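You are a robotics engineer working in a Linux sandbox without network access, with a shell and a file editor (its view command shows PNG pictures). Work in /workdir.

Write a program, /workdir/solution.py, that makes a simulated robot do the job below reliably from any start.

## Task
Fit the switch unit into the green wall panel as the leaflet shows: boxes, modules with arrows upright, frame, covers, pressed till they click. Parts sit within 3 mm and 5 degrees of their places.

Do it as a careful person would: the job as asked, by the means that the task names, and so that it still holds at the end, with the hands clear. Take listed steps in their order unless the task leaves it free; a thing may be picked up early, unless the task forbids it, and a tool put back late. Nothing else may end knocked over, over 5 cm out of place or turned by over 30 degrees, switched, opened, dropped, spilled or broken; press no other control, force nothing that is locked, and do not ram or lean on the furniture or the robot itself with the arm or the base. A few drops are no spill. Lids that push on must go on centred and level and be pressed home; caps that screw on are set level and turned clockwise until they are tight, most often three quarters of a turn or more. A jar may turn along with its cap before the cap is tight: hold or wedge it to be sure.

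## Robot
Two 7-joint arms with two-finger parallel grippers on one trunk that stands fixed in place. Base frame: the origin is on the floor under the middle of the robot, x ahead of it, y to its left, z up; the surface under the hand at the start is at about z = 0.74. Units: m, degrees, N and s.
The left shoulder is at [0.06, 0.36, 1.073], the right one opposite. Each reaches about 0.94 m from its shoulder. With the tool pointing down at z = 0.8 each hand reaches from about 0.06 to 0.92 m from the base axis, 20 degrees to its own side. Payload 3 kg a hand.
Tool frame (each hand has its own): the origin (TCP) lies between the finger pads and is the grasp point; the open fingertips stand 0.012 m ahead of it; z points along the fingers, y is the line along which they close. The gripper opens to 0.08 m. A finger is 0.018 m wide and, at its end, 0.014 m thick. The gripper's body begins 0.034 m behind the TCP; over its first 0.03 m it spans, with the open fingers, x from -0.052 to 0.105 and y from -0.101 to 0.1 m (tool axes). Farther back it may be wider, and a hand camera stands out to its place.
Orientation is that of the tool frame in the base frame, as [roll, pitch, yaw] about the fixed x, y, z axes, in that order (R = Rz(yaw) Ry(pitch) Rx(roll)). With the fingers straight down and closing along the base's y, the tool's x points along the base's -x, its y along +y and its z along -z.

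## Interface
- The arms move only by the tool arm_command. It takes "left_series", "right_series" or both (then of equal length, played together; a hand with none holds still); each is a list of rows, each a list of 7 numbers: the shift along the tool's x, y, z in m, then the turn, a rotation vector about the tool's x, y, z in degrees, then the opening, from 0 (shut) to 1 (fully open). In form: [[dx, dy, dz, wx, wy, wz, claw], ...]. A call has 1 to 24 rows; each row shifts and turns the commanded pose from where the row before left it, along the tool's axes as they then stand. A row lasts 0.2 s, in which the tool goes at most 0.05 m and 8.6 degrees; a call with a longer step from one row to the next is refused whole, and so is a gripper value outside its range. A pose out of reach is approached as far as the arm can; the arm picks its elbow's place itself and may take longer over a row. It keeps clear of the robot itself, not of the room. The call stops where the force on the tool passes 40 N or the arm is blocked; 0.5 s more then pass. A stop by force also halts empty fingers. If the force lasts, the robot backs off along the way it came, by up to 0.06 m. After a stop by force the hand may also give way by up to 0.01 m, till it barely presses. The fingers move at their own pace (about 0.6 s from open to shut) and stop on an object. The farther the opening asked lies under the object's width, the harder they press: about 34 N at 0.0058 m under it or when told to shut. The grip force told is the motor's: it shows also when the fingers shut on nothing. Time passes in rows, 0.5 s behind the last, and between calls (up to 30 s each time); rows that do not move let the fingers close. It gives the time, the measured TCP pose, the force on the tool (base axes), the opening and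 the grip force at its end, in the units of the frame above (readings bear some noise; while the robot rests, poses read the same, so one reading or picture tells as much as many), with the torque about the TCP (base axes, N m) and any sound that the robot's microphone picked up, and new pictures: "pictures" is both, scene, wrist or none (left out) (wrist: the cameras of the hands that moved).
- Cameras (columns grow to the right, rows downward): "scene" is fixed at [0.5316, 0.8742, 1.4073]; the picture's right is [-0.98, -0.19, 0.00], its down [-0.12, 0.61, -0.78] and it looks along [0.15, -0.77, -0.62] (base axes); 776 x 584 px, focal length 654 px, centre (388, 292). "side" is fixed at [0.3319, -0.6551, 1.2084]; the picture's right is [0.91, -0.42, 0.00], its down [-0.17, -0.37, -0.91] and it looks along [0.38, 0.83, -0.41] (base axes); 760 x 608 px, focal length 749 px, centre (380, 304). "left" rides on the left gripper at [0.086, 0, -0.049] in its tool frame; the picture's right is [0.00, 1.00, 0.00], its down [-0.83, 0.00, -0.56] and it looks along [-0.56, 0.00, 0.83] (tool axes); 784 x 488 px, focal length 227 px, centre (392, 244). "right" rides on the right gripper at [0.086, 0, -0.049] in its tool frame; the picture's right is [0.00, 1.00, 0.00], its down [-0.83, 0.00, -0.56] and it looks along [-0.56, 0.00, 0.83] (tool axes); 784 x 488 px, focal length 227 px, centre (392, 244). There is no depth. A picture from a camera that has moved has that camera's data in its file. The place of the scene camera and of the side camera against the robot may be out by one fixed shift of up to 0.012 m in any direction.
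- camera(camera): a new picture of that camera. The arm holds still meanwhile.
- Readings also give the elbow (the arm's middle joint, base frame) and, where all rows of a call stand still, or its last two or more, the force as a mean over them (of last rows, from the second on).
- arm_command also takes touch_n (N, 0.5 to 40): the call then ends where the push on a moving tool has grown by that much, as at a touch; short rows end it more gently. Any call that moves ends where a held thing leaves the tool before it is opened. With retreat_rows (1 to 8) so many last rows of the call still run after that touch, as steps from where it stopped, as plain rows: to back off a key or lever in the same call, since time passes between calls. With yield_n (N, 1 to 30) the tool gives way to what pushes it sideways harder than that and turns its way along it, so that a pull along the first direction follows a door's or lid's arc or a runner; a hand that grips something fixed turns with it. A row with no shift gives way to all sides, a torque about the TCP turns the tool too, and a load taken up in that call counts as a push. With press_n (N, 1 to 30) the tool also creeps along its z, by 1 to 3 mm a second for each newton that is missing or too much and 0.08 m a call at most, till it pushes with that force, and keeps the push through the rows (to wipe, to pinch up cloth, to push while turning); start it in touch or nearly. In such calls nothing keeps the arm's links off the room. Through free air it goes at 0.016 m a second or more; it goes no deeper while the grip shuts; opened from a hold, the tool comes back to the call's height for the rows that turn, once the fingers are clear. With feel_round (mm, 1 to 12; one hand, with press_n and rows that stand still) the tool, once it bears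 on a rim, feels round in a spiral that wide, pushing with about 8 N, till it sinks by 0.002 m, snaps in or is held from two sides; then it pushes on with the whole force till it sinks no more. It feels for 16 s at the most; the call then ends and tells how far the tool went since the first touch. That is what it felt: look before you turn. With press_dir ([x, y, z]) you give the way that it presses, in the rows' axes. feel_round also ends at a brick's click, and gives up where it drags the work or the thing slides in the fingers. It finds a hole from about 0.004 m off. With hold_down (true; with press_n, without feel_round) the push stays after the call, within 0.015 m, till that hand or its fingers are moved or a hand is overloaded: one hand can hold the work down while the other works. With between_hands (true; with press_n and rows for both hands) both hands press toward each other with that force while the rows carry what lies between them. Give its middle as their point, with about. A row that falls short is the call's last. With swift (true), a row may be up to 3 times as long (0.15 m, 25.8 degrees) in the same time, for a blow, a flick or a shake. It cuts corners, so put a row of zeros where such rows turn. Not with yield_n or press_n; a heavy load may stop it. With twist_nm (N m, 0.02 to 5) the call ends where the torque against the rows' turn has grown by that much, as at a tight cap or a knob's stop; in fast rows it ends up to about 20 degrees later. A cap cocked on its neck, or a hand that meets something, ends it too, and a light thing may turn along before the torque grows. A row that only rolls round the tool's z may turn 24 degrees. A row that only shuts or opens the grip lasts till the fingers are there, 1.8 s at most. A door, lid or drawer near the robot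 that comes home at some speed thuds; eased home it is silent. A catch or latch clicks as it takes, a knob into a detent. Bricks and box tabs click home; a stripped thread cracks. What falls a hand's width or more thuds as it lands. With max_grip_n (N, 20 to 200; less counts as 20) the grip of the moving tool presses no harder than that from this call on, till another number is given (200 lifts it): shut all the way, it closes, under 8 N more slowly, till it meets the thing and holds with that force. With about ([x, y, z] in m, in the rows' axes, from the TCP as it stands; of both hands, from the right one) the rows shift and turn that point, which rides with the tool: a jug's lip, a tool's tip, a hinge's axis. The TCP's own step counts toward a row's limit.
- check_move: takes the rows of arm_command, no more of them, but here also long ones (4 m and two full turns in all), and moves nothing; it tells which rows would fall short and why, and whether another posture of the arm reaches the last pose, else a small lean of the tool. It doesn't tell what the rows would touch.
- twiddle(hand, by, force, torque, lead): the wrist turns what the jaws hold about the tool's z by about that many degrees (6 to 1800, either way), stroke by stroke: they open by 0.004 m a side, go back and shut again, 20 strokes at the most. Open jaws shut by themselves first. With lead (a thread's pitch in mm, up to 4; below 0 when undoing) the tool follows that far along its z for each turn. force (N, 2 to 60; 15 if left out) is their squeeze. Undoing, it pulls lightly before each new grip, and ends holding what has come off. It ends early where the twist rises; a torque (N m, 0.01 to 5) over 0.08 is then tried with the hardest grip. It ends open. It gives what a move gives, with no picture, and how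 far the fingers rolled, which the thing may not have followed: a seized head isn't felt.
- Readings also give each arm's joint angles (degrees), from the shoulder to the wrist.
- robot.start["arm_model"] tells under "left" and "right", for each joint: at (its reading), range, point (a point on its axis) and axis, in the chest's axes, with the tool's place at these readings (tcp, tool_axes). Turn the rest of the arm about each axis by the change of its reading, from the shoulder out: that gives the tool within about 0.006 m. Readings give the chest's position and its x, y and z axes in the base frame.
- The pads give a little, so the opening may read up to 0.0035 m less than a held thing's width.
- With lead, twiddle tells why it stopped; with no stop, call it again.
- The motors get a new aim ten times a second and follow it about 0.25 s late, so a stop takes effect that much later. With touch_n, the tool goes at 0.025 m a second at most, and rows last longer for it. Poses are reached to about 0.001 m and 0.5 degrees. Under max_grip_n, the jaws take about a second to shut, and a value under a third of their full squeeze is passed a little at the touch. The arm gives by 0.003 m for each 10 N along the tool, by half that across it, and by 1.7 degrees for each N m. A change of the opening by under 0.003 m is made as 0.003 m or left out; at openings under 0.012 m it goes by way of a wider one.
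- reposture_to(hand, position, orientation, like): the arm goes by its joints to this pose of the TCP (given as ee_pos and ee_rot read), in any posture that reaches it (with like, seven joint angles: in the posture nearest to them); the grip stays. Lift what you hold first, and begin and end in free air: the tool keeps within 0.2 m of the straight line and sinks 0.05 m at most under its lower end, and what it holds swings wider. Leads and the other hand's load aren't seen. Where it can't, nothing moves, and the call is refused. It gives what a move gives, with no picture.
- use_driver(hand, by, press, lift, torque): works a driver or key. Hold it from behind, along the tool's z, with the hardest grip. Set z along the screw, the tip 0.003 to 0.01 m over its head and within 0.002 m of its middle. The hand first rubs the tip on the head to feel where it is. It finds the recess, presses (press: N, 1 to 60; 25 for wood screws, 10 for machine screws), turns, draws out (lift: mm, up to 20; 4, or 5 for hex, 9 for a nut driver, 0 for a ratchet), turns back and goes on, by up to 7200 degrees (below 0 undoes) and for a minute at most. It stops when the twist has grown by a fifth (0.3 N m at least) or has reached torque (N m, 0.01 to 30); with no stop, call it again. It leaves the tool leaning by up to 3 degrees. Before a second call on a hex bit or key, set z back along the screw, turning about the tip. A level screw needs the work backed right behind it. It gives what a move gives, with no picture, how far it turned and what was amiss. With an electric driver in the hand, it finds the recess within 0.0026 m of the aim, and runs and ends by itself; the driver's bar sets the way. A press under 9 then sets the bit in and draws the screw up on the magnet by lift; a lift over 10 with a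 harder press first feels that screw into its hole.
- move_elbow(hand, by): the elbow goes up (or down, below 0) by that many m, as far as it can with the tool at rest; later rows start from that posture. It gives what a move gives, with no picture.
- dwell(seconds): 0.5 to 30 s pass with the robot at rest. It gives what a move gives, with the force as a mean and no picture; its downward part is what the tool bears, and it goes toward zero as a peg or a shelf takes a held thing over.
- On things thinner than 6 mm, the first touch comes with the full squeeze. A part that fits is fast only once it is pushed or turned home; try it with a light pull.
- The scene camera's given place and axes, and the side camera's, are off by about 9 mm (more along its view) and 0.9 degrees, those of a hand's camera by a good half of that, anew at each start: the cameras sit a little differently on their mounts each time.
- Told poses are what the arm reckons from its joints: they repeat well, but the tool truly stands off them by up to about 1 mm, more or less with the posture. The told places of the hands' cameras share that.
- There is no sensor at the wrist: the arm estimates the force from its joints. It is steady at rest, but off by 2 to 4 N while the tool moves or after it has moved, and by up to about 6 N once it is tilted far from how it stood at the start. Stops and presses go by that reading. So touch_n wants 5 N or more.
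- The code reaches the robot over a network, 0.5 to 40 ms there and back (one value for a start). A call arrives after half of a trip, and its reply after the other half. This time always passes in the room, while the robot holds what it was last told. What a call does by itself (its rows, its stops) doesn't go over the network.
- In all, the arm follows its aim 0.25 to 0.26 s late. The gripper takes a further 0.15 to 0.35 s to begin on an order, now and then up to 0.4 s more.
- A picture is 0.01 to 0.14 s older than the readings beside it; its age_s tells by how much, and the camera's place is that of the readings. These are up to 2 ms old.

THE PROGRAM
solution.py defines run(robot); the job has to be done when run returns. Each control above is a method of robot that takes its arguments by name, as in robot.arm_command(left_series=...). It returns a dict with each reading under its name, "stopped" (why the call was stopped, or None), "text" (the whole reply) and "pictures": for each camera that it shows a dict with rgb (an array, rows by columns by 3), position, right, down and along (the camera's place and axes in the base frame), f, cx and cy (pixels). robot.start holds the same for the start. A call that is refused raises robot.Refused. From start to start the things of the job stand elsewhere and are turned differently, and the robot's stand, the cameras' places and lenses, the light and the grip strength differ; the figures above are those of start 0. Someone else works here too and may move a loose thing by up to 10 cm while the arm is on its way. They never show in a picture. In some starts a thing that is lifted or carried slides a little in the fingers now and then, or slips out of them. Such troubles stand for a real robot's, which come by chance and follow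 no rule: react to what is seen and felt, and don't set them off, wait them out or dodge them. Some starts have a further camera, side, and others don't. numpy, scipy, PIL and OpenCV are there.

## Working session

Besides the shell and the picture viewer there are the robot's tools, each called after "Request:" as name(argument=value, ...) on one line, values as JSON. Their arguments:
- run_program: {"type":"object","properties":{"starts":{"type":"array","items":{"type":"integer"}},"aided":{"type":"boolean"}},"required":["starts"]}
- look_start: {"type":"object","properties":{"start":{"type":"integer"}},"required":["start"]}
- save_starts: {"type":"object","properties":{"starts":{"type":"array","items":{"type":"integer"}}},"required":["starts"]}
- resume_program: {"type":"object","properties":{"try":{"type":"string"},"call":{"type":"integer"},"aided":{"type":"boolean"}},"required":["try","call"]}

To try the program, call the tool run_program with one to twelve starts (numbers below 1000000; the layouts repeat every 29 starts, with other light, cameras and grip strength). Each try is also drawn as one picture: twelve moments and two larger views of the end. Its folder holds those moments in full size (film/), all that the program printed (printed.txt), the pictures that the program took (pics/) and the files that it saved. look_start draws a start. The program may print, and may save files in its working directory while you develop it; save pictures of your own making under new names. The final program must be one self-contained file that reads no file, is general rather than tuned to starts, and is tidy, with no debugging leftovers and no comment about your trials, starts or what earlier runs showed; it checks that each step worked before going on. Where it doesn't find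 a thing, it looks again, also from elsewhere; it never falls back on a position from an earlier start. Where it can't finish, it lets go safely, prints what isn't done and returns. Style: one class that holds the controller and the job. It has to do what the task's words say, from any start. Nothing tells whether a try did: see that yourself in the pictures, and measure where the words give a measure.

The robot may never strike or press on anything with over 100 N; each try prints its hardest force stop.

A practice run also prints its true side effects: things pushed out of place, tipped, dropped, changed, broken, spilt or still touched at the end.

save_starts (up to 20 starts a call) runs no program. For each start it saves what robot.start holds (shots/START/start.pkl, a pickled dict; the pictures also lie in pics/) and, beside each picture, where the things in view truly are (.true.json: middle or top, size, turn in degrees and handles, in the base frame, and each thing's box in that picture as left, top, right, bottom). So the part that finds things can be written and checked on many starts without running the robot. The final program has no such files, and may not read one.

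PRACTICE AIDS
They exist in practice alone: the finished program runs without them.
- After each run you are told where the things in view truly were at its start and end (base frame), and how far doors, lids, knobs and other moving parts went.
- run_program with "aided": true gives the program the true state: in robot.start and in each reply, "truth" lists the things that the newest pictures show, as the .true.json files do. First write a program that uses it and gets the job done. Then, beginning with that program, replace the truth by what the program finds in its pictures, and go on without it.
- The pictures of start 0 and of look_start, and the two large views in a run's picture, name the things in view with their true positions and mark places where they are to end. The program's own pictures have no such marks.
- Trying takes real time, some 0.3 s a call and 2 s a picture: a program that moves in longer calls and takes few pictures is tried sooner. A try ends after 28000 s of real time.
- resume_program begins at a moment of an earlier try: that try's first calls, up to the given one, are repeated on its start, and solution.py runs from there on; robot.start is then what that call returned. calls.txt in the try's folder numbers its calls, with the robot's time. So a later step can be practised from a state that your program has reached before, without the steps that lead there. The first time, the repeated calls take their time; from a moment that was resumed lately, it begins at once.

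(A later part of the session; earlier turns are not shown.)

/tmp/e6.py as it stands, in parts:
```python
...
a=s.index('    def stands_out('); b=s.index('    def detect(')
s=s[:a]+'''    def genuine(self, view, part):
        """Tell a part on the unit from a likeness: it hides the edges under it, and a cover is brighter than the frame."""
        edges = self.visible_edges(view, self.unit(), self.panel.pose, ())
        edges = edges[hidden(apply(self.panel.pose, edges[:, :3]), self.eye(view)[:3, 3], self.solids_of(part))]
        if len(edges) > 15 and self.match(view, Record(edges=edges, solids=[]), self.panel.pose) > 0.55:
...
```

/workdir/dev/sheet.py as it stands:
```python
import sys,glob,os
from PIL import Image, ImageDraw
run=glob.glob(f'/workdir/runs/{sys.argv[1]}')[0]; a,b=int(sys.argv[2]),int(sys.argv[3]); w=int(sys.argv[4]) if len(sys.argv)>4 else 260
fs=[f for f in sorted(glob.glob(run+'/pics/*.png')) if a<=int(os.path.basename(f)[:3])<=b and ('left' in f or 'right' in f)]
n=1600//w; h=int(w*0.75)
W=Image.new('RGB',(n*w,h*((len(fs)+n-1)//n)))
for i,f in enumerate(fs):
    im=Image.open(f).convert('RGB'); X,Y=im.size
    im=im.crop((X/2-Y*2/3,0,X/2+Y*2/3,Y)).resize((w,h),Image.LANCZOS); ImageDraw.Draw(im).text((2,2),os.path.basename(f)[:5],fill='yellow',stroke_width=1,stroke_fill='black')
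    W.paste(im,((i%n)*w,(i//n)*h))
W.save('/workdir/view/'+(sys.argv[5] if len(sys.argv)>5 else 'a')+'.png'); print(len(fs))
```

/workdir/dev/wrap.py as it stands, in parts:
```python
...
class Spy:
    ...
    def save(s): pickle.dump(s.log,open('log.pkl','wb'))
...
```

Request:
run_program(starts=[4097,4098,4099,4100,4101,4102,4103,4104,4105,4106,4107,4108])

```text
start 4097: the program ran to its end; ended at 479 s after 269 calls; force stops 0; side effects: none; picture: runs/074_start4097/film.png
truly, at the start (base frame, m): grey triple frame middle [0.75, 0.0, 0.764], turned -90.0 degrees; orange cavity box middle [0.672, 0.313, 0.775], turned 30.0 degrees; orange cavity box middle [0.552, 0.327, 0.775], turned -22.0 degrees; orange cavity box middle [0.68, 0.217, 0.775], turned -90.0 degrees; black switch module middle [0.496, -0.356, 0.766], turned 11.0 degrees; rocker cover middle [0.78, 0.313, 0.761], turned -136.0 degrees; blue dimmer module middle [0.735, -0.188, 0.772], turned 111.0 degrees; knob cover middle [0.698, -0.341, 0.764], turned -143.0 degrees; red socket module middle [0.524, -0.214, 0.772], turned 57.0 degrees; socket cover middle [0.765, 0.17, 0.761], turned -90.0 degrees; green wall panel middle [0.6, 0.0, 0.784], turned -90.0 degrees; switch kit board middle [0.66, 0.0, 0.75], turned -90.0 degrees
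truly, at the end (base frame, m): grey triple frame middle [0.601, 0.0, 0.824], turned -90.0 degrees; orange cavity box middle [0.601, 0.071, 0.794], turned 5.0 degrees; orange cavity box middle [0.601, 0.0, 0.794], turned -57.0 degrees; orange cavity box middle [0.601, -0.071, 0.794], turned -125.0 degrees; black switch module middle [0.601, 0.071, 0.811], turned -90.0 degrees; rocker cover middle [0.601, 0.071, 0.83], turned -91.0 degrees; blue dimmer module middle [0.601, 0.0, 0.811], turned -90.0 degrees; knob cover middle [0.601, 0.0, 0.834], turned -90.0 degrees; red socket module middle [0.601, -0.071, 0.811], turned -90.0 degrees; socket cover middle [0.601, -0.071, 0.831], turned -90.0 degrees

start 4098: the program ran to its end; ended at 547 s after 342 calls; force stops 0; side effects: none; picture: runs/074_start4098/film.png
truly, at the start (base frame, m): grey triple frame middle [0.8, 0.05, 0.764], turned -90.0 degrees; orange cavity box middle [0.625, 0.267, 0.775], turned -90.0 degrees; orange cavity box middle [0.625, 0.37, 0.775], turned -90.0 degrees; orange cavity box middle [0.73, 0.267, 0.775], turned -90.0 degrees; black switch module middle [0.625, -0.27, 0.772], turned -90.0 degrees; rocker cover middle [0.765, 0.381, 0.761], turned 175.0 degrees; blue dimmer module middle [0.758, -0.176, 0.772], turned 1.0 degrees; knob cover middle [0.817, -0.289, 0.764], turned 142.0 degrees; red socket module middle [0.535, -0.204, 0.76], turned -88.0 degrees; socket cover middle [0.836, 0.254, 0.761], turned 178.0 degrees; green wall panel middle [0.65, 0.05, 0.784], turned -90.0 degrees; switch kit board middle [0.71, 0.05, 0.75], turned -90.0 degrees
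truly, at the end (base frame, m): grey triple frame middle [0.651, 0.05, 0.824], turned -90.0 degrees; orange cavity box middle [0.651, -0.021, 0.794], turned -120.0 degrees; orange cavity box middle [0.651, 0.05, 0.794], turned -116.0 degrees; orange cavity box middle [0.651, 0.121, 0.794], turned -87.0 degrees; black switch module middle [0.651, 0.121, 0.811], turned -90.0 degrees; rocker cover middle [0.651, 0.121, 0.83], turned -89.0 degrees; blue dimmer module middle [0.651, 0.05, 0.811], turned -90.0 degrees; knob cover middle [0.651, 0.05, 0.834], turned 179.0 degrees; red socket module middle [0.651, -0.021, 0.811], turned -90.0 degrees; socket cover middle [0.651, -0.021, 0.831], turned 90.0 degrees

start 4099: the program ran to its end; ended at 463 s after 275 calls; force stops 0; side effects: none; picture: runs/074_start4099/film.png
truly, at the start (base frame, m): grey triple frame middle [0.75, 0.15, 0.764], turned -90.0 degrees; orange cavity box middle [0.575, 0.367, 0.775], turned -90.0 degrees; orange cavity box middle [0.649, 0.47, 0.775], turned -127.0 degrees; orange cavity box middle [0.68, 0.367, 0.775], turned -90.0 degrees; black switch module middle [0.487, -0.079, 0.76], turned 29.0 degrees; rocker cover middle [0.742, 0.453, 0.761], turned 180.0 degrees; blue dimmer module middle [0.79, -0.036, 0.772], turned 161.0 degrees; knob cover middle [0.636, -0.165, 0.764], turned -179.0 degrees; red socket module middle [0.476, -0.18, 0.76], turned -83.0 degrees; socket cover middle [0.765, 0.32, 0.761], turned -90.0 degrees; green wall panel middle [0.6, 0.15, 0.784], turned -90.0 degrees; switch kit board middle [0.66, 0.15, 0.75], turned -90.0 degrees
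truly, at the end (base frame, m): grey triple frame middle [0.601, 0.15, 0.824], turned -90.0 degrees; orange cavity box middle [0.601, 0.079, 0.794], turned -120.0 degrees; orange cavity box middle [0.601, 0.15, 0.794], turned -161.0 degrees; orange cavity box middle [0.601, 0.221, 0.794], turned -95.0 degrees; black switch module middle [0.601, 0.221, 0.811], turned -90.0 degrees; rocker cover middle [0.601, 0.221, 0.83], turned -90.0 degrees; blue dimmer module middle [0.601, 0.15, 0.811], turned -90.0 degrees; knob cover middle [0.601, 0.15, 0.834], turned 180.0 degrees; red socket module middle [0.601, 0.079, 0.811], turned -90.0 degrees; socket cover middle [0.601, 0.079, 0.831], turned -90.0 degrees

start 4100: the program ran to its end; ended at 477 s after 271 calls; force stops 0; side effects: none; picture: runs/074_start4100/film.png
truly, at the start (base frame, m): grey triple frame middle [0.8, 0.1, 0.764], turned -90.0 degrees; orange cavity box middle [0.625, 0.317, 0.775], turned -90.0 degrees; orange cavity box middle [0.69, 0.42, 0.775], turned -91.0 degrees; orange cavity box middle [0.73, 0.317, 0.775], turned -90.0 degrees; black switch module middle [0.616, -0.238, 0.772], turned 99.0 degrees; rocker cover middle [0.874, 0.377, 0.756], turned -29.0 degrees; blue dimmer module middle [0.76, -0.083, 0.772], turned 1.0 degrees; knob cover middle [0.808, -0.25, 0.764], turned 149.0 degrees; red socket module middle [0.546, -0.114, 0.766], turned -81.0 degrees; socket cover middle [0.815, 0.27, 0.761], turned -90.0 degrees; green wall panel middle [0.65, 0.1, 0.784], turned -90.0 degrees; switch kit board middle [0.71, 0.1, 0.75], turned -90.0 degrees
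truly, at the end (base frame, m): grey triple frame middle [0.651, 0.1, 0.824], turned -90.0 degrees; orange cavity box middle [0.651, 0.029, 0.794], turned -121.0 degrees; orange cavity box middle [0.651, 0.1, 0.794], turned -118.0 degrees; orange cavity box middle [0.651, 0.171, 0.794], turned -101.0 degrees; black switch module middle [0.651, 0.171, 0.811], turned -90.0 degrees; rocker cover middle [0.651, 0.171, 0.83], turned -91.0 degrees; blue dimmer module middle [0.651, 0.1, 0.811], turned -90.0 degrees; knob cover middle [0.651, 0.1, 0.834], turned 179.0 degrees; red socket module middle [0.651, 0.029, 0.811], turned -90.0 degrees; socket cover middle [0.651, 0.029, 0.831], turned -90.0 degrees

start 4101: the program ran to its end; ended at 471 s after 282 calls; force stops 0; side effects: none; picture: runs/074_start4101/film.png
truly, at the start (base frame, m): grey triple frame middle [0.75, 0.15, 0.764], turned -90.0 degrees; orange cavity box middle [0.575, 0.367, 0.775], turned -90.0 degrees; orange cavity box middle [0.679, 0.475, 0.775], turned 36.0 degrees; orange cavity box middle [0.68, 0.367, 0.775], turned -90.0 degrees; black switch module middle [0.552, -0.191, 0.772], turned -52.0 degrees; rocker cover middle [0.791, 0.466, 0.761], turned -10.0 degrees; blue dimmer module middle [0.64, -0.081, 0.772], turned -161.0 degrees; knob cover middle [0.752, -0.209, 0.764], turned -179.0 degrees; red socket module middle [0.506, -0.08, 0.768], turned -33.0 degrees; socket cover middle [0.765, 0.32, 0.761], turned -90.0 degrees; green wall panel middle [0.6, 0.15, 0.784], turned -90.0 degrees; switch kit board middle [0.66, 0.15, 0.75], turned -90.0 degrees
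truly, at the end (base frame, m): grey triple frame middle [0.601, 0.15, 0.824], turned -91.0 degrees; orange cavity box middle [0.601, 0.15, 0.794], turned -116.0 degrees; orange cavity box middle [0.601, 0.221, 0.794], turned 5.0 degrees; orange cavity box middle [0.601, 0.079, 0.794], turned -115.0 degrees; black switch module middle [0.601, 0.221, 0.811], turned -90.0 degrees; rocker cover middle [0.601, 0.221, 0.83], turned -91.0 degrees; blue dimmer module middle [0.601, 0.15, 0.811], turned -90.0 degrees; knob cover middle [0.601, 0.15, 0.834], turned 180.0 degrees; red socket module middle [0.601, 0.079, 0.811], turned -90.0 degrees; socket cover middle [0.601, 0.079, 0.831], turned -90.0 degrees

start 4102: the program ran to its end; ended at 468 s after 265 calls; force stops 0; side effects: none; picture: runs/074_start4102/film.png
truly, at the start (base frame, m): grey triple frame middle [0.75, 0.0, 0.764], turned -90.0 degrees; orange cavity box middle [0.575, 0.217, 0.775], turned -90.0 degrees; orange cavity box middle [0.559, 0.323, 0.775], turned 164.0 degrees; orange cavity box middle [0.68, 0.217, 0.775], turned -90.0 degrees; black switch module middle [0.528, -0.343, 0.772], turned -109.0 degrees; rocker cover middle [0.697, 0.326, 0.761], turned -40.0 degrees; blue dimmer module middle [0.75, -0.238, 0.772], turned 176.0 degrees; knob cover middle [0.664, -0.359, 0.764], turned 127.0 degrees; red socket module middle [0.487, -0.209, 0.76], turned 1.0 degrees; socket cover middle [0.765, 0.17, 0.761], turned -90.0 degrees; green wall panel middle [0.6, 0.0, 0.784], turned -90.0 degrees; switch kit board middle [0.66, 0.0, 0.75], turned -90.0 degrees
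truly, at the end (base frame, m): grey triple frame middle [0.601, 0.0, 0.824], turned -90.0 degrees; orange cavity box middle [0.601, 0.071, 0.794], turned -96.0 degrees; orange cavity box middle [0.601, 0.0, 0.794], turned 128.0 degrees; orange cavity box middle [0.601, -0.071, 0.794], turned -117.0 degrees; black switch module middle [0.601, 0.071, 0.811], turned -90.0 degrees; rocker cover middle [0.601, 0.071, 0.83], turned -91.0 degrees; blue dimmer module middle [0.601, 0.0, 0.811], turned -90.0 degrees; knob cover middle [0.601, 0.0, 0.834], turned -180.0 degrees; red socket module middle [0.601, -0.071, 0.811], turned -90.0 degrees; socket cover middle [0.601, -0.071, 0.831], turned -91.0 degrees

start 4103: the program ran to its end; ended at 475 s after 265 calls; force stops 0; side effects: none; picture: runs/074_start4103/film.png
truly, at the start (base frame, m): grey triple frame middle [0.75, 0.15, 0.764], turned -90.0 degrees; orange cavity box middle [0.56, 0.371, 0.775], turned -86.0 degrees; orange cavity box middle [0.575, 0.47, 0.775], turned -90.0 degrees; orange cavity box middle [0.68, 0.367, 0.775], turned -90.0 degrees; black switch module middle [0.505, -0.185, 0.767], turned -2.0 degrees; rocker cover middle [0.781, 0.45, 0.761], turned 63.0 degrees; blue dimmer module middle [0.748, -0.059, 0.772], turned -14.0 degrees; knob cover middle [0.773, -0.2, 0.764], turned -33.0 degrees; red socket module middle [0.575, -0.067, 0.772], turned -90.0 degrees; socket cover middle [0.766, 0.356, 0.761], turned -73.0 degrees; green wall panel middle [0.6, 0.15, 0.784], turned -90.0 degrees; switch kit board middle [0.66, 0.15, 0.75], turned -90.0 degrees
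truly, at the end (base frame, m): grey triple frame middle [0.601, 0.15, 0.824], turned -90.0 degrees; orange cavity box middle [0.6, 0.079, 0.794], turned -110.0 degrees; orange cavity box middle [0.6, 0.15, 0.794], turned -123.0 degrees; orange cavity box middle [0.6, 0.221, 0.794], turned -95.0 degrees; black switch module middle [0.6, 0.221, 0.811], turned -90.0 degrees; rocker cover middle [0.6, 0.221, 0.83], turned -91.0 degrees; blue dimmer module middle [0.6, 0.15, 0.811], turned -90.0 degrees; knob cover middle [0.6, 0.15, 0.834], turned 1.0 degrees; red socket module middle [0.6, 0.079, 0.811], turned -90.0 degrees; socket cover middle [0.6, 0.079, 0.831], turned -90.0 degrees

start 4104: the program ran to its end; ended at 469 s after 275 calls; force stops 0; side effects: none; picture: runs/074_start4104/film.png
truly, at the start (base frame, m): grey triple frame middle [0.8, 0.0, 0.764], turned -90.0 degrees; orange cavity box middle [0.625, 0.217, 0.775], turned -90.0 degrees; orange cavity box middle [0.625, 0.32, 0.775], turned -90.0 degrees; orange cavity box middle [0.73, 0.217, 0.775], turned -90.0 degrees; black switch module middle [0.556, -0.339, 0.768], turned 28.0 degrees; rocker cover middle [0.73, 0.315, 0.761], turned -90.0 degrees; blue dimmer module middle [0.802, -0.206, 0.772], turned -150.0 degrees; knob cover middle [0.783, -0.344, 0.764], turned -164.0 degrees; red socket module middle [0.536, -0.232, 0.76], turned 91.0 degrees; socket cover middle [0.848, 0.212, 0.761], turned -42.0 degrees; green wall panel middle [0.65, 0.0, 0.784], turned -90.0 degrees; switch kit board middle [0.71, 0.0, 0.75], turned -90.0 degrees
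truly, at the end (base frame, m): grey triple frame middle [0.651, 0.0, 0.824], turned -90.0 degrees; orange cavity box middle [0.65, -0.071, 0.794], turned -122.0 degrees; orange cavity box middle [0.651, 0.0, 0.794], turned -116.0 degrees; orange cavity box middle [0.651, 0.071, 0.794], turned -91.0 degrees; black switch module middle [0.651, 0.071, 0.811], turned -90.0 degrees; rocker cover middle [0.651, 0.071, 0.83], turned -91.0 degrees; blue dimmer module middle [0.651, 0.0, 0.811], turned -90.0 degrees; knob cover middle [0.651, 0.0, 0.834], turned -90.0 degrees; red socket module middle [0.65, -0.071, 0.811], turned -90.0 degrees; socket cover middle [0.65, -0.071, 0.831], turned -90.0 degrees

start 4105: the program ran to its end; ended at 505 s after 285 calls; force stops 0; side effects: none; picture: runs/074_start4105/film.png
truly, at the start (base frame, m): grey triple frame middle [0.8, 0.15, 0.764], turned -90.0 degrees; orange cavity box middle [0.639, 0.445, 0.775], turned -94.0 degrees; orange cavity box middle [0.83, 0.442, 0.775], turned 171.0 degrees; orange cavity box middle [0.712, 0.354, 0.775], turned -4.0 degrees; black switch module middle [0.546, -0.189, 0.766], turned -165.0 degrees; rocker cover middle [0.73, 0.465, 0.761], turned -90.0 degrees; blue dimmer module middle [0.763, -0.081, 0.772], turned 56.0 degrees; knob cover middle [0.769, -0.186, 0.764], turned 164.0 degrees; red socket module middle [0.625, -0.067, 0.772], turned -90.0 degrees; socket cover middle [0.862, 0.332, 0.758], turned 3.0 degrees; green wall panel middle [0.65, 0.15, 0.784], turned -90.0 degrees; switch kit board middle [0.71, 0.15, 0.75], turned -90.0 degrees
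truly, at the end (base frame, m): grey triple frame middle [0.651, 0.15, 0.824], turned -90.0 degrees; orange cavity box middle [0.651, 0.15, 0.794], turned -120.0 degrees; orange cavity box middle [0.651, 0.079, 0.794], turned 135.0 degrees; orange cavity box middle [0.651, 0.221, 0.794], turned -32.0 degrees; black switch module middle [0.651, 0.221, 0.811], turned -90.0 degrees; rocker cover middle [0.651, 0.221, 0.83], turned -92.0 degrees; blue dimmer module middle [0.651, 0.15, 0.811], turned -90.0 degrees; knob cover middle [0.651, 0.15, 0.834], turned -179.0 degrees; red socket module middle [0.651, 0.079, 0.811], turned -90.0 degrees; socket cover middle [0.651, 0.079, 0.831], turned -90.0 degrees

start 4106: the program ran to its end; ended at 554 s after 299 calls; force stops 0; side effects: none; picture: runs/074_start4106/film.png
truly, at the start (base frame, m): grey triple frame middle [0.7, 0.05, 0.764], turned -90.0 degrees; orange cavity box middle [0.525, 0.267, 0.775], turned -90.0 degrees; orange cavity box middle [0.586, 0.369, 0.775], turned -105.0 degrees; orange cavity box middle [0.63, 0.267, 0.775], turned -90.0 degrees; black switch module middle [0.525, -0.27, 0.772], turned -90.0 degrees; rocker cover middle [0.784, 0.312, 0.755], turned 131.0 degrees; blue dimmer module middle [0.718, -0.127, 0.772], turned 159.0 degrees; knob cover middle [0.627, -0.31, 0.764], turned 39.0 degrees; red socket module middle [0.43, -0.213, 0.76], turned 172.0 degrees; socket cover middle [0.715, 0.22, 0.761], turned -90.0 degrees; green wall panel middle [0.55, 0.05, 0.784], turned -90.0 degrees; switch kit board middle [0.61, 0.05, 0.75], turned -90.0 degrees
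truly, at the end (base frame, m): grey triple frame middle [0.551, 0.05, 0.824], turned -90.0 degrees; orange cavity box middle [0.55, -0.021, 0.794], turned -125.0 degrees; orange cavity box middle [0.551, 0.05, 0.794], turned -130.0 degrees; orange cavity box middle [0.551, 0.121, 0.794], turned -96.0 degrees; black switch module middle [0.551, 0.121, 0.811], turned -90.0 degrees; rocker cover middle [0.551, 0.121, 0.83], turned -91.0 degrees; blue dimmer module middle [0.551, 0.05, 0.811], turned -90.0 degrees; knob cover middle [0.551, 0.05, 0.834], turned 91.0 degrees; red socket module middle [0.55, -0.021, 0.811], turned -90.0 degrees; socket cover middle [0.55, -0.021, 0.831], turned -90.0 degrees
Trying again: the right hand was stopped: stopped in row 2 (right hand): the held thing left the tool; the commanded pose is now the measured one.

start 4107: the program ran to its end; ended at 551 s after 337 calls; force stops 0; side effects: none; picture: runs/074_start4107/film.png
truly, at the start (base frame, m): grey triple frame middle [0.75, 0.0, 0.764], turned -90.0 degrees; orange cavity box middle [0.575, 0.217, 0.775], turned -90.0 degrees; orange cavity box middle [0.575, 0.32, 0.775], turned -90.0 degrees; orange cavity box middle [0.68, 0.217, 0.775], turned -90.0 degrees; black switch module middle [0.563, -0.341, 0.772], turned 156.0 degrees; rocker cover middle [0.74, 0.305, 0.761], turned 141.0 degrees; blue dimmer module middle [0.812, -0.225, 0.768], turned 105.0 degrees; knob cover middle [0.705, -0.324, 0.764], turned 87.0 degrees; red socket module middle [0.541, -0.207, 0.772], turned 163.0 degrees; socket cover middle [0.795, 0.218, 0.761], turned 16.0 degrees; green wall panel middle [0.6, 0.0, 0.784], turned -90.0 degrees; switch kit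 board middle [0.66, 0.0, 0.75], turned -90.0 degrees
truly, at the end (base frame, m): grey triple frame middle [0.6, 0.001, 0.824], turned -90.0 degrees; orange cavity box middle [0.6, -0.07, 0.794], turned -121.0 degrees; orange cavity box middle [0.6, 0.001, 0.794], turned -119.0 degrees; orange cavity box middle [0.6, 0.072, 0.794], turned -119.0 degrees; black switch module middle [0.6, 0.072, 0.811], turned -90.0 degrees; rocker cover middle [0.6, 0.072, 0.83], turned -91.0 degrees; blue dimmer module middle [0.6, 0.001, 0.811], turned -90.0 degrees; knob cover middle [0.6, 0.001, 0.834], turned 90.0 degrees; red socket module middle [0.6, -0.07, 0.811], turned -90.0 degrees; socket cover middle [0.6, -0.07, 0.831], turned -90.0 degrees
truly, parts that move: white mailer left front ear turns from 90 (shut) to 0 (open) degrees: -0 at the start, -0 to -0 on the way, -0 at the end; white mailer front wall turns from 90 (shut) to 0 (open) degrees: 0 at the start, 0 to 0 on the way, 0 at the end; white mailer right front ear turns from 90 (shut) to 0 (open) degrees: -0 at the start, -0 to -0 on the way, -0 at the end
Trying again: the dimmer module can't be brought to its seat as it is held.

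start 4108: the program ran to its end; ended at 454 s after 261 calls; force stops 0; side effects: none; picture: runs/074_start4108/film.png
truly, at the start (base frame, m): grey triple frame middle [0.7, 0.1, 0.764], turned -90.0 degrees; orange cavity box middle [0.525, 0.317, 0.775], turned -90.0 degrees; orange cavity box middle [0.525, 0.42, 0.775], turned -90.0 degrees; orange cavity box middle [0.63, 0.317, 0.775], turned -90.0 degrees; black switch module middle [0.486, -0.209, 0.772], turned -167.0 degrees; rocker cover middle [0.753, 0.358, 0.76], turned -140.0 degrees; blue dimmer module middle [0.689, -0.104, 0.772], turned 142.0 degrees; knob cover middle [0.724, -0.237, 0.764], turned 11.0 degrees; red socket module middle [0.525, -0.117, 0.772], turned -90.0 degrees; socket cover middle [0.715, 0.27, 0.761], turned -90.0 degrees; green wall panel middle [0.55, 0.1, 0.784], turned -90.0 degrees; switch kit board middle [0.61, 0.1, 0.75], turned -90.0 degrees
truly, at the end (base frame, m): grey triple frame middle [0.55, 0.1, 0.824], turned -90.0 degrees; orange cavity box middle [0.55, 0.029, 0.794], turned -125.0 degrees; orange cavity box middle [0.55, 0.171, 0.794], turned -121.0 degrees; orange cavity box middle [0.55, 0.1, 0.794], turned -114.0 degrees; black switch module middle [0.55, 0.171, 0.811], turned -90.0 degrees; rocker cover middle [0.55, 0.171, 0.83], turned -90.0 degrees; blue dimmer module middle [0.55, 0.1, 0.811], turned -90.0 degrees; knob cover middle [0.55, 0.1, 0.834], turned 0.0 degrees; red socket module middle [0.55, 0.029, 0.811], turned -90.0 degrees; socket cover middle [0.55, 0.029, 0.831], turned -89.0 degrees
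```

```bash
cd /workdir && cmp solution.py dev/final_v5.py && echo same; cat dev/last.sh; python3 - <<'EOF'
import glob
from PIL import Image, ImageDraw
runs=sorted(glob.glob('/workdir/runs/074_*')); W=Image.new('RGB',(1600,900))
for i,r in enumerate(runs):
    f=sorted(glob.glob(r+'/film/*.png'))[-1]; im=Image.open(f).convert('RGB').resize((400,300),Image.LANCZOS)
    ImageDraw.Draw(im).text((2,2),r[-4:],fill='yellow',stroke_width=1,stroke_fill='black'); W.paste(im,((i%4)*400,(i//4)*300))
W.save('/workdir/view/a.png')
EOF
python3 dev/sheet.py 074_start4098 30 999 160 b; python3 dev/sheet.py 074_start4107 90 260 200 c
```

```text
same
grep -v "resumed\|seat .* None\|changed by as much\|feel miss\|fetched\|held m\|seat frame None" $(ls -d /workdir/runs/* | tail -1)/trace.txt | sed "s/np.float64//g; s/array//g; s/'socket cover[^]]*knob cover[^']*'//; s/  */ /g" | cut -c1-${1:-230}
68
36
```

View /workdir/view/a.png

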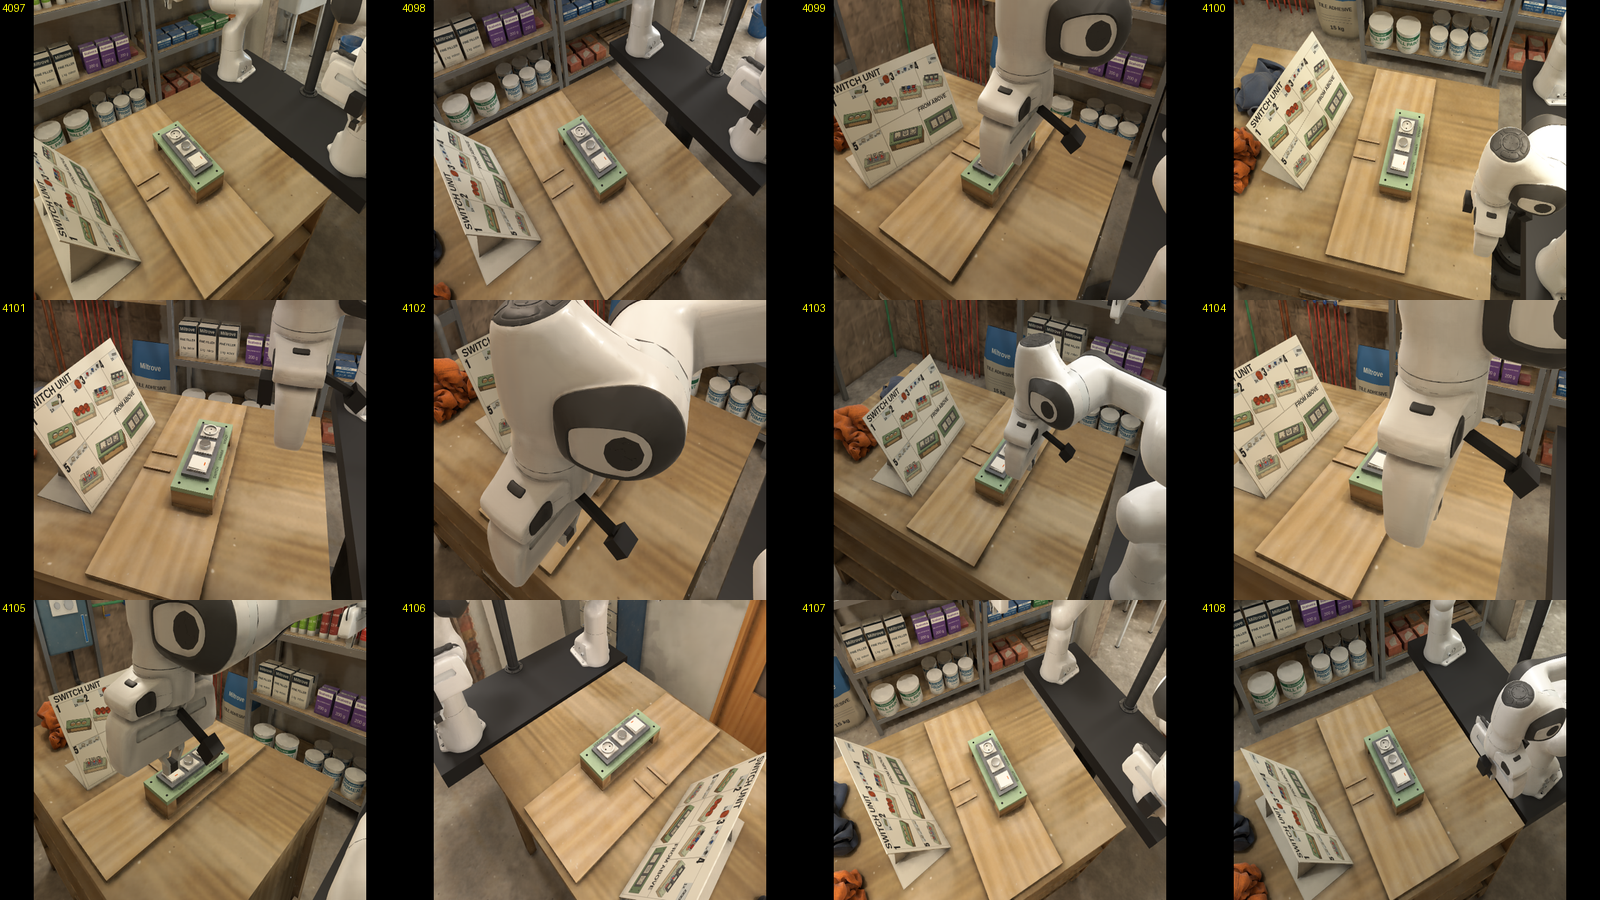

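View /workdir/view/b.png

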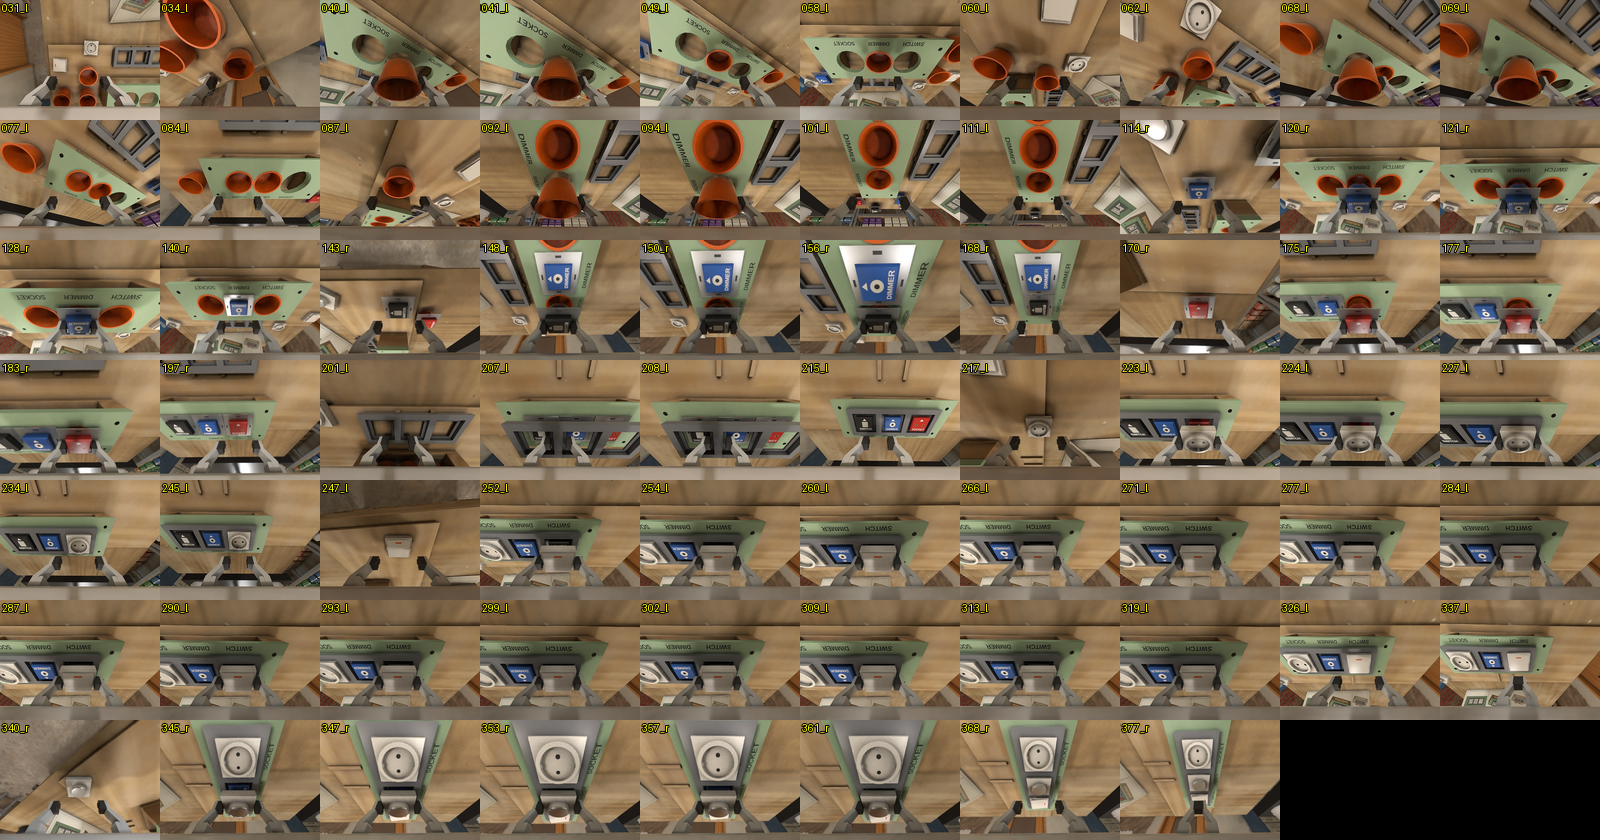

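View /workdir/view/c.png

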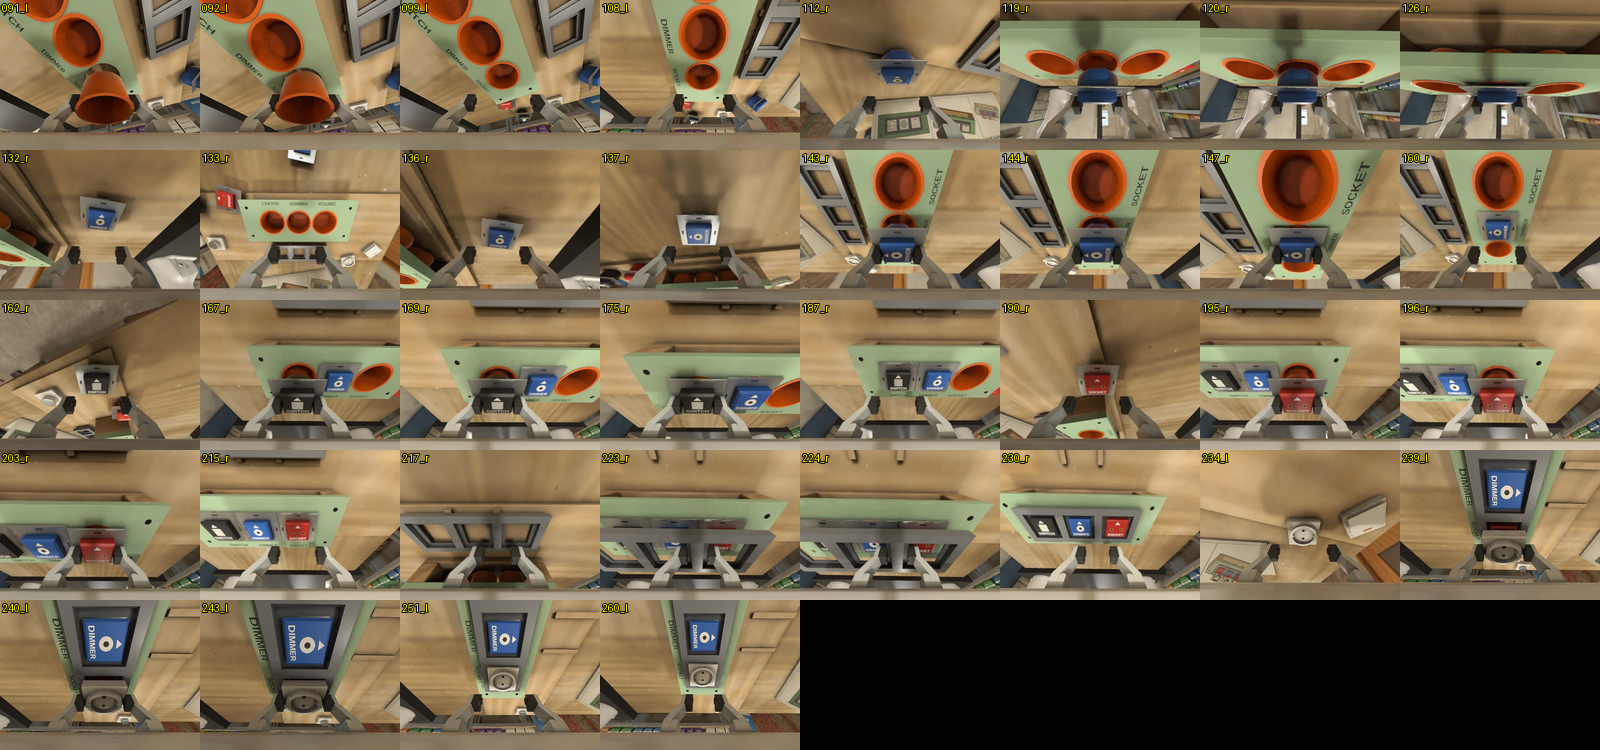

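```bash
cd /workdir && cmp solution.py dev/final_v5.py && echo same && wc solution.py && python3 -m pyflakes solution.py 2>&1 | head; grep -n "^class \|^def \|open(\|pickle\|truth\|imwrite\|np.save" solution.py | head -30; grep -n -i "trial\|start [0-9]\|run [0-9]\|debug" solution.py | head
```

```text
same
 1512 10068 83160 solution.py
python3.13: No module named pyflakes
19:def shift(x=0.0, y=0.0, z=0.0):
25:def turn(x=0.0, y=0.0, z=0.0):
32:def twist(vector):
36:def untwist(pose):
40:def apply(pose, points):
45:def angle(a, b):
49:def wrap(degrees):
53:def heading(pose):
58:def level(pose):
62:def best_of(results):
67:def grid(xs, ys, zs):
71:def outline(corners, z, step=4.5):
80:def rectangle(a, b, z, x=0.0, y=0.0, step=4.5):
84:def circle(radius, z, x=0.0, y=0.0):
89:def octagon(half, z):
94:def cuboid(low, high):
99:def prism(half, low, high, sides=4, bevel=None):
109:def move_edges(pose, edges):
113:def move_solids(pose, solids):
118:def hidden(points, eye, solids):
128:def gaps(points, solids):
134:def clearance(points, solids):
145:def shape(edges, solids, **facts):
161:def module_shape(*prints):
171:def cover_shape(edges, solids, high, turns):
178:def rocker_shape():
184:def frame_shape():
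197:def leaflet_shape():
228:def tipped_shape(family, own, edges, **facts):
236:def fallen_shape(family, own, edges, **facts):
```

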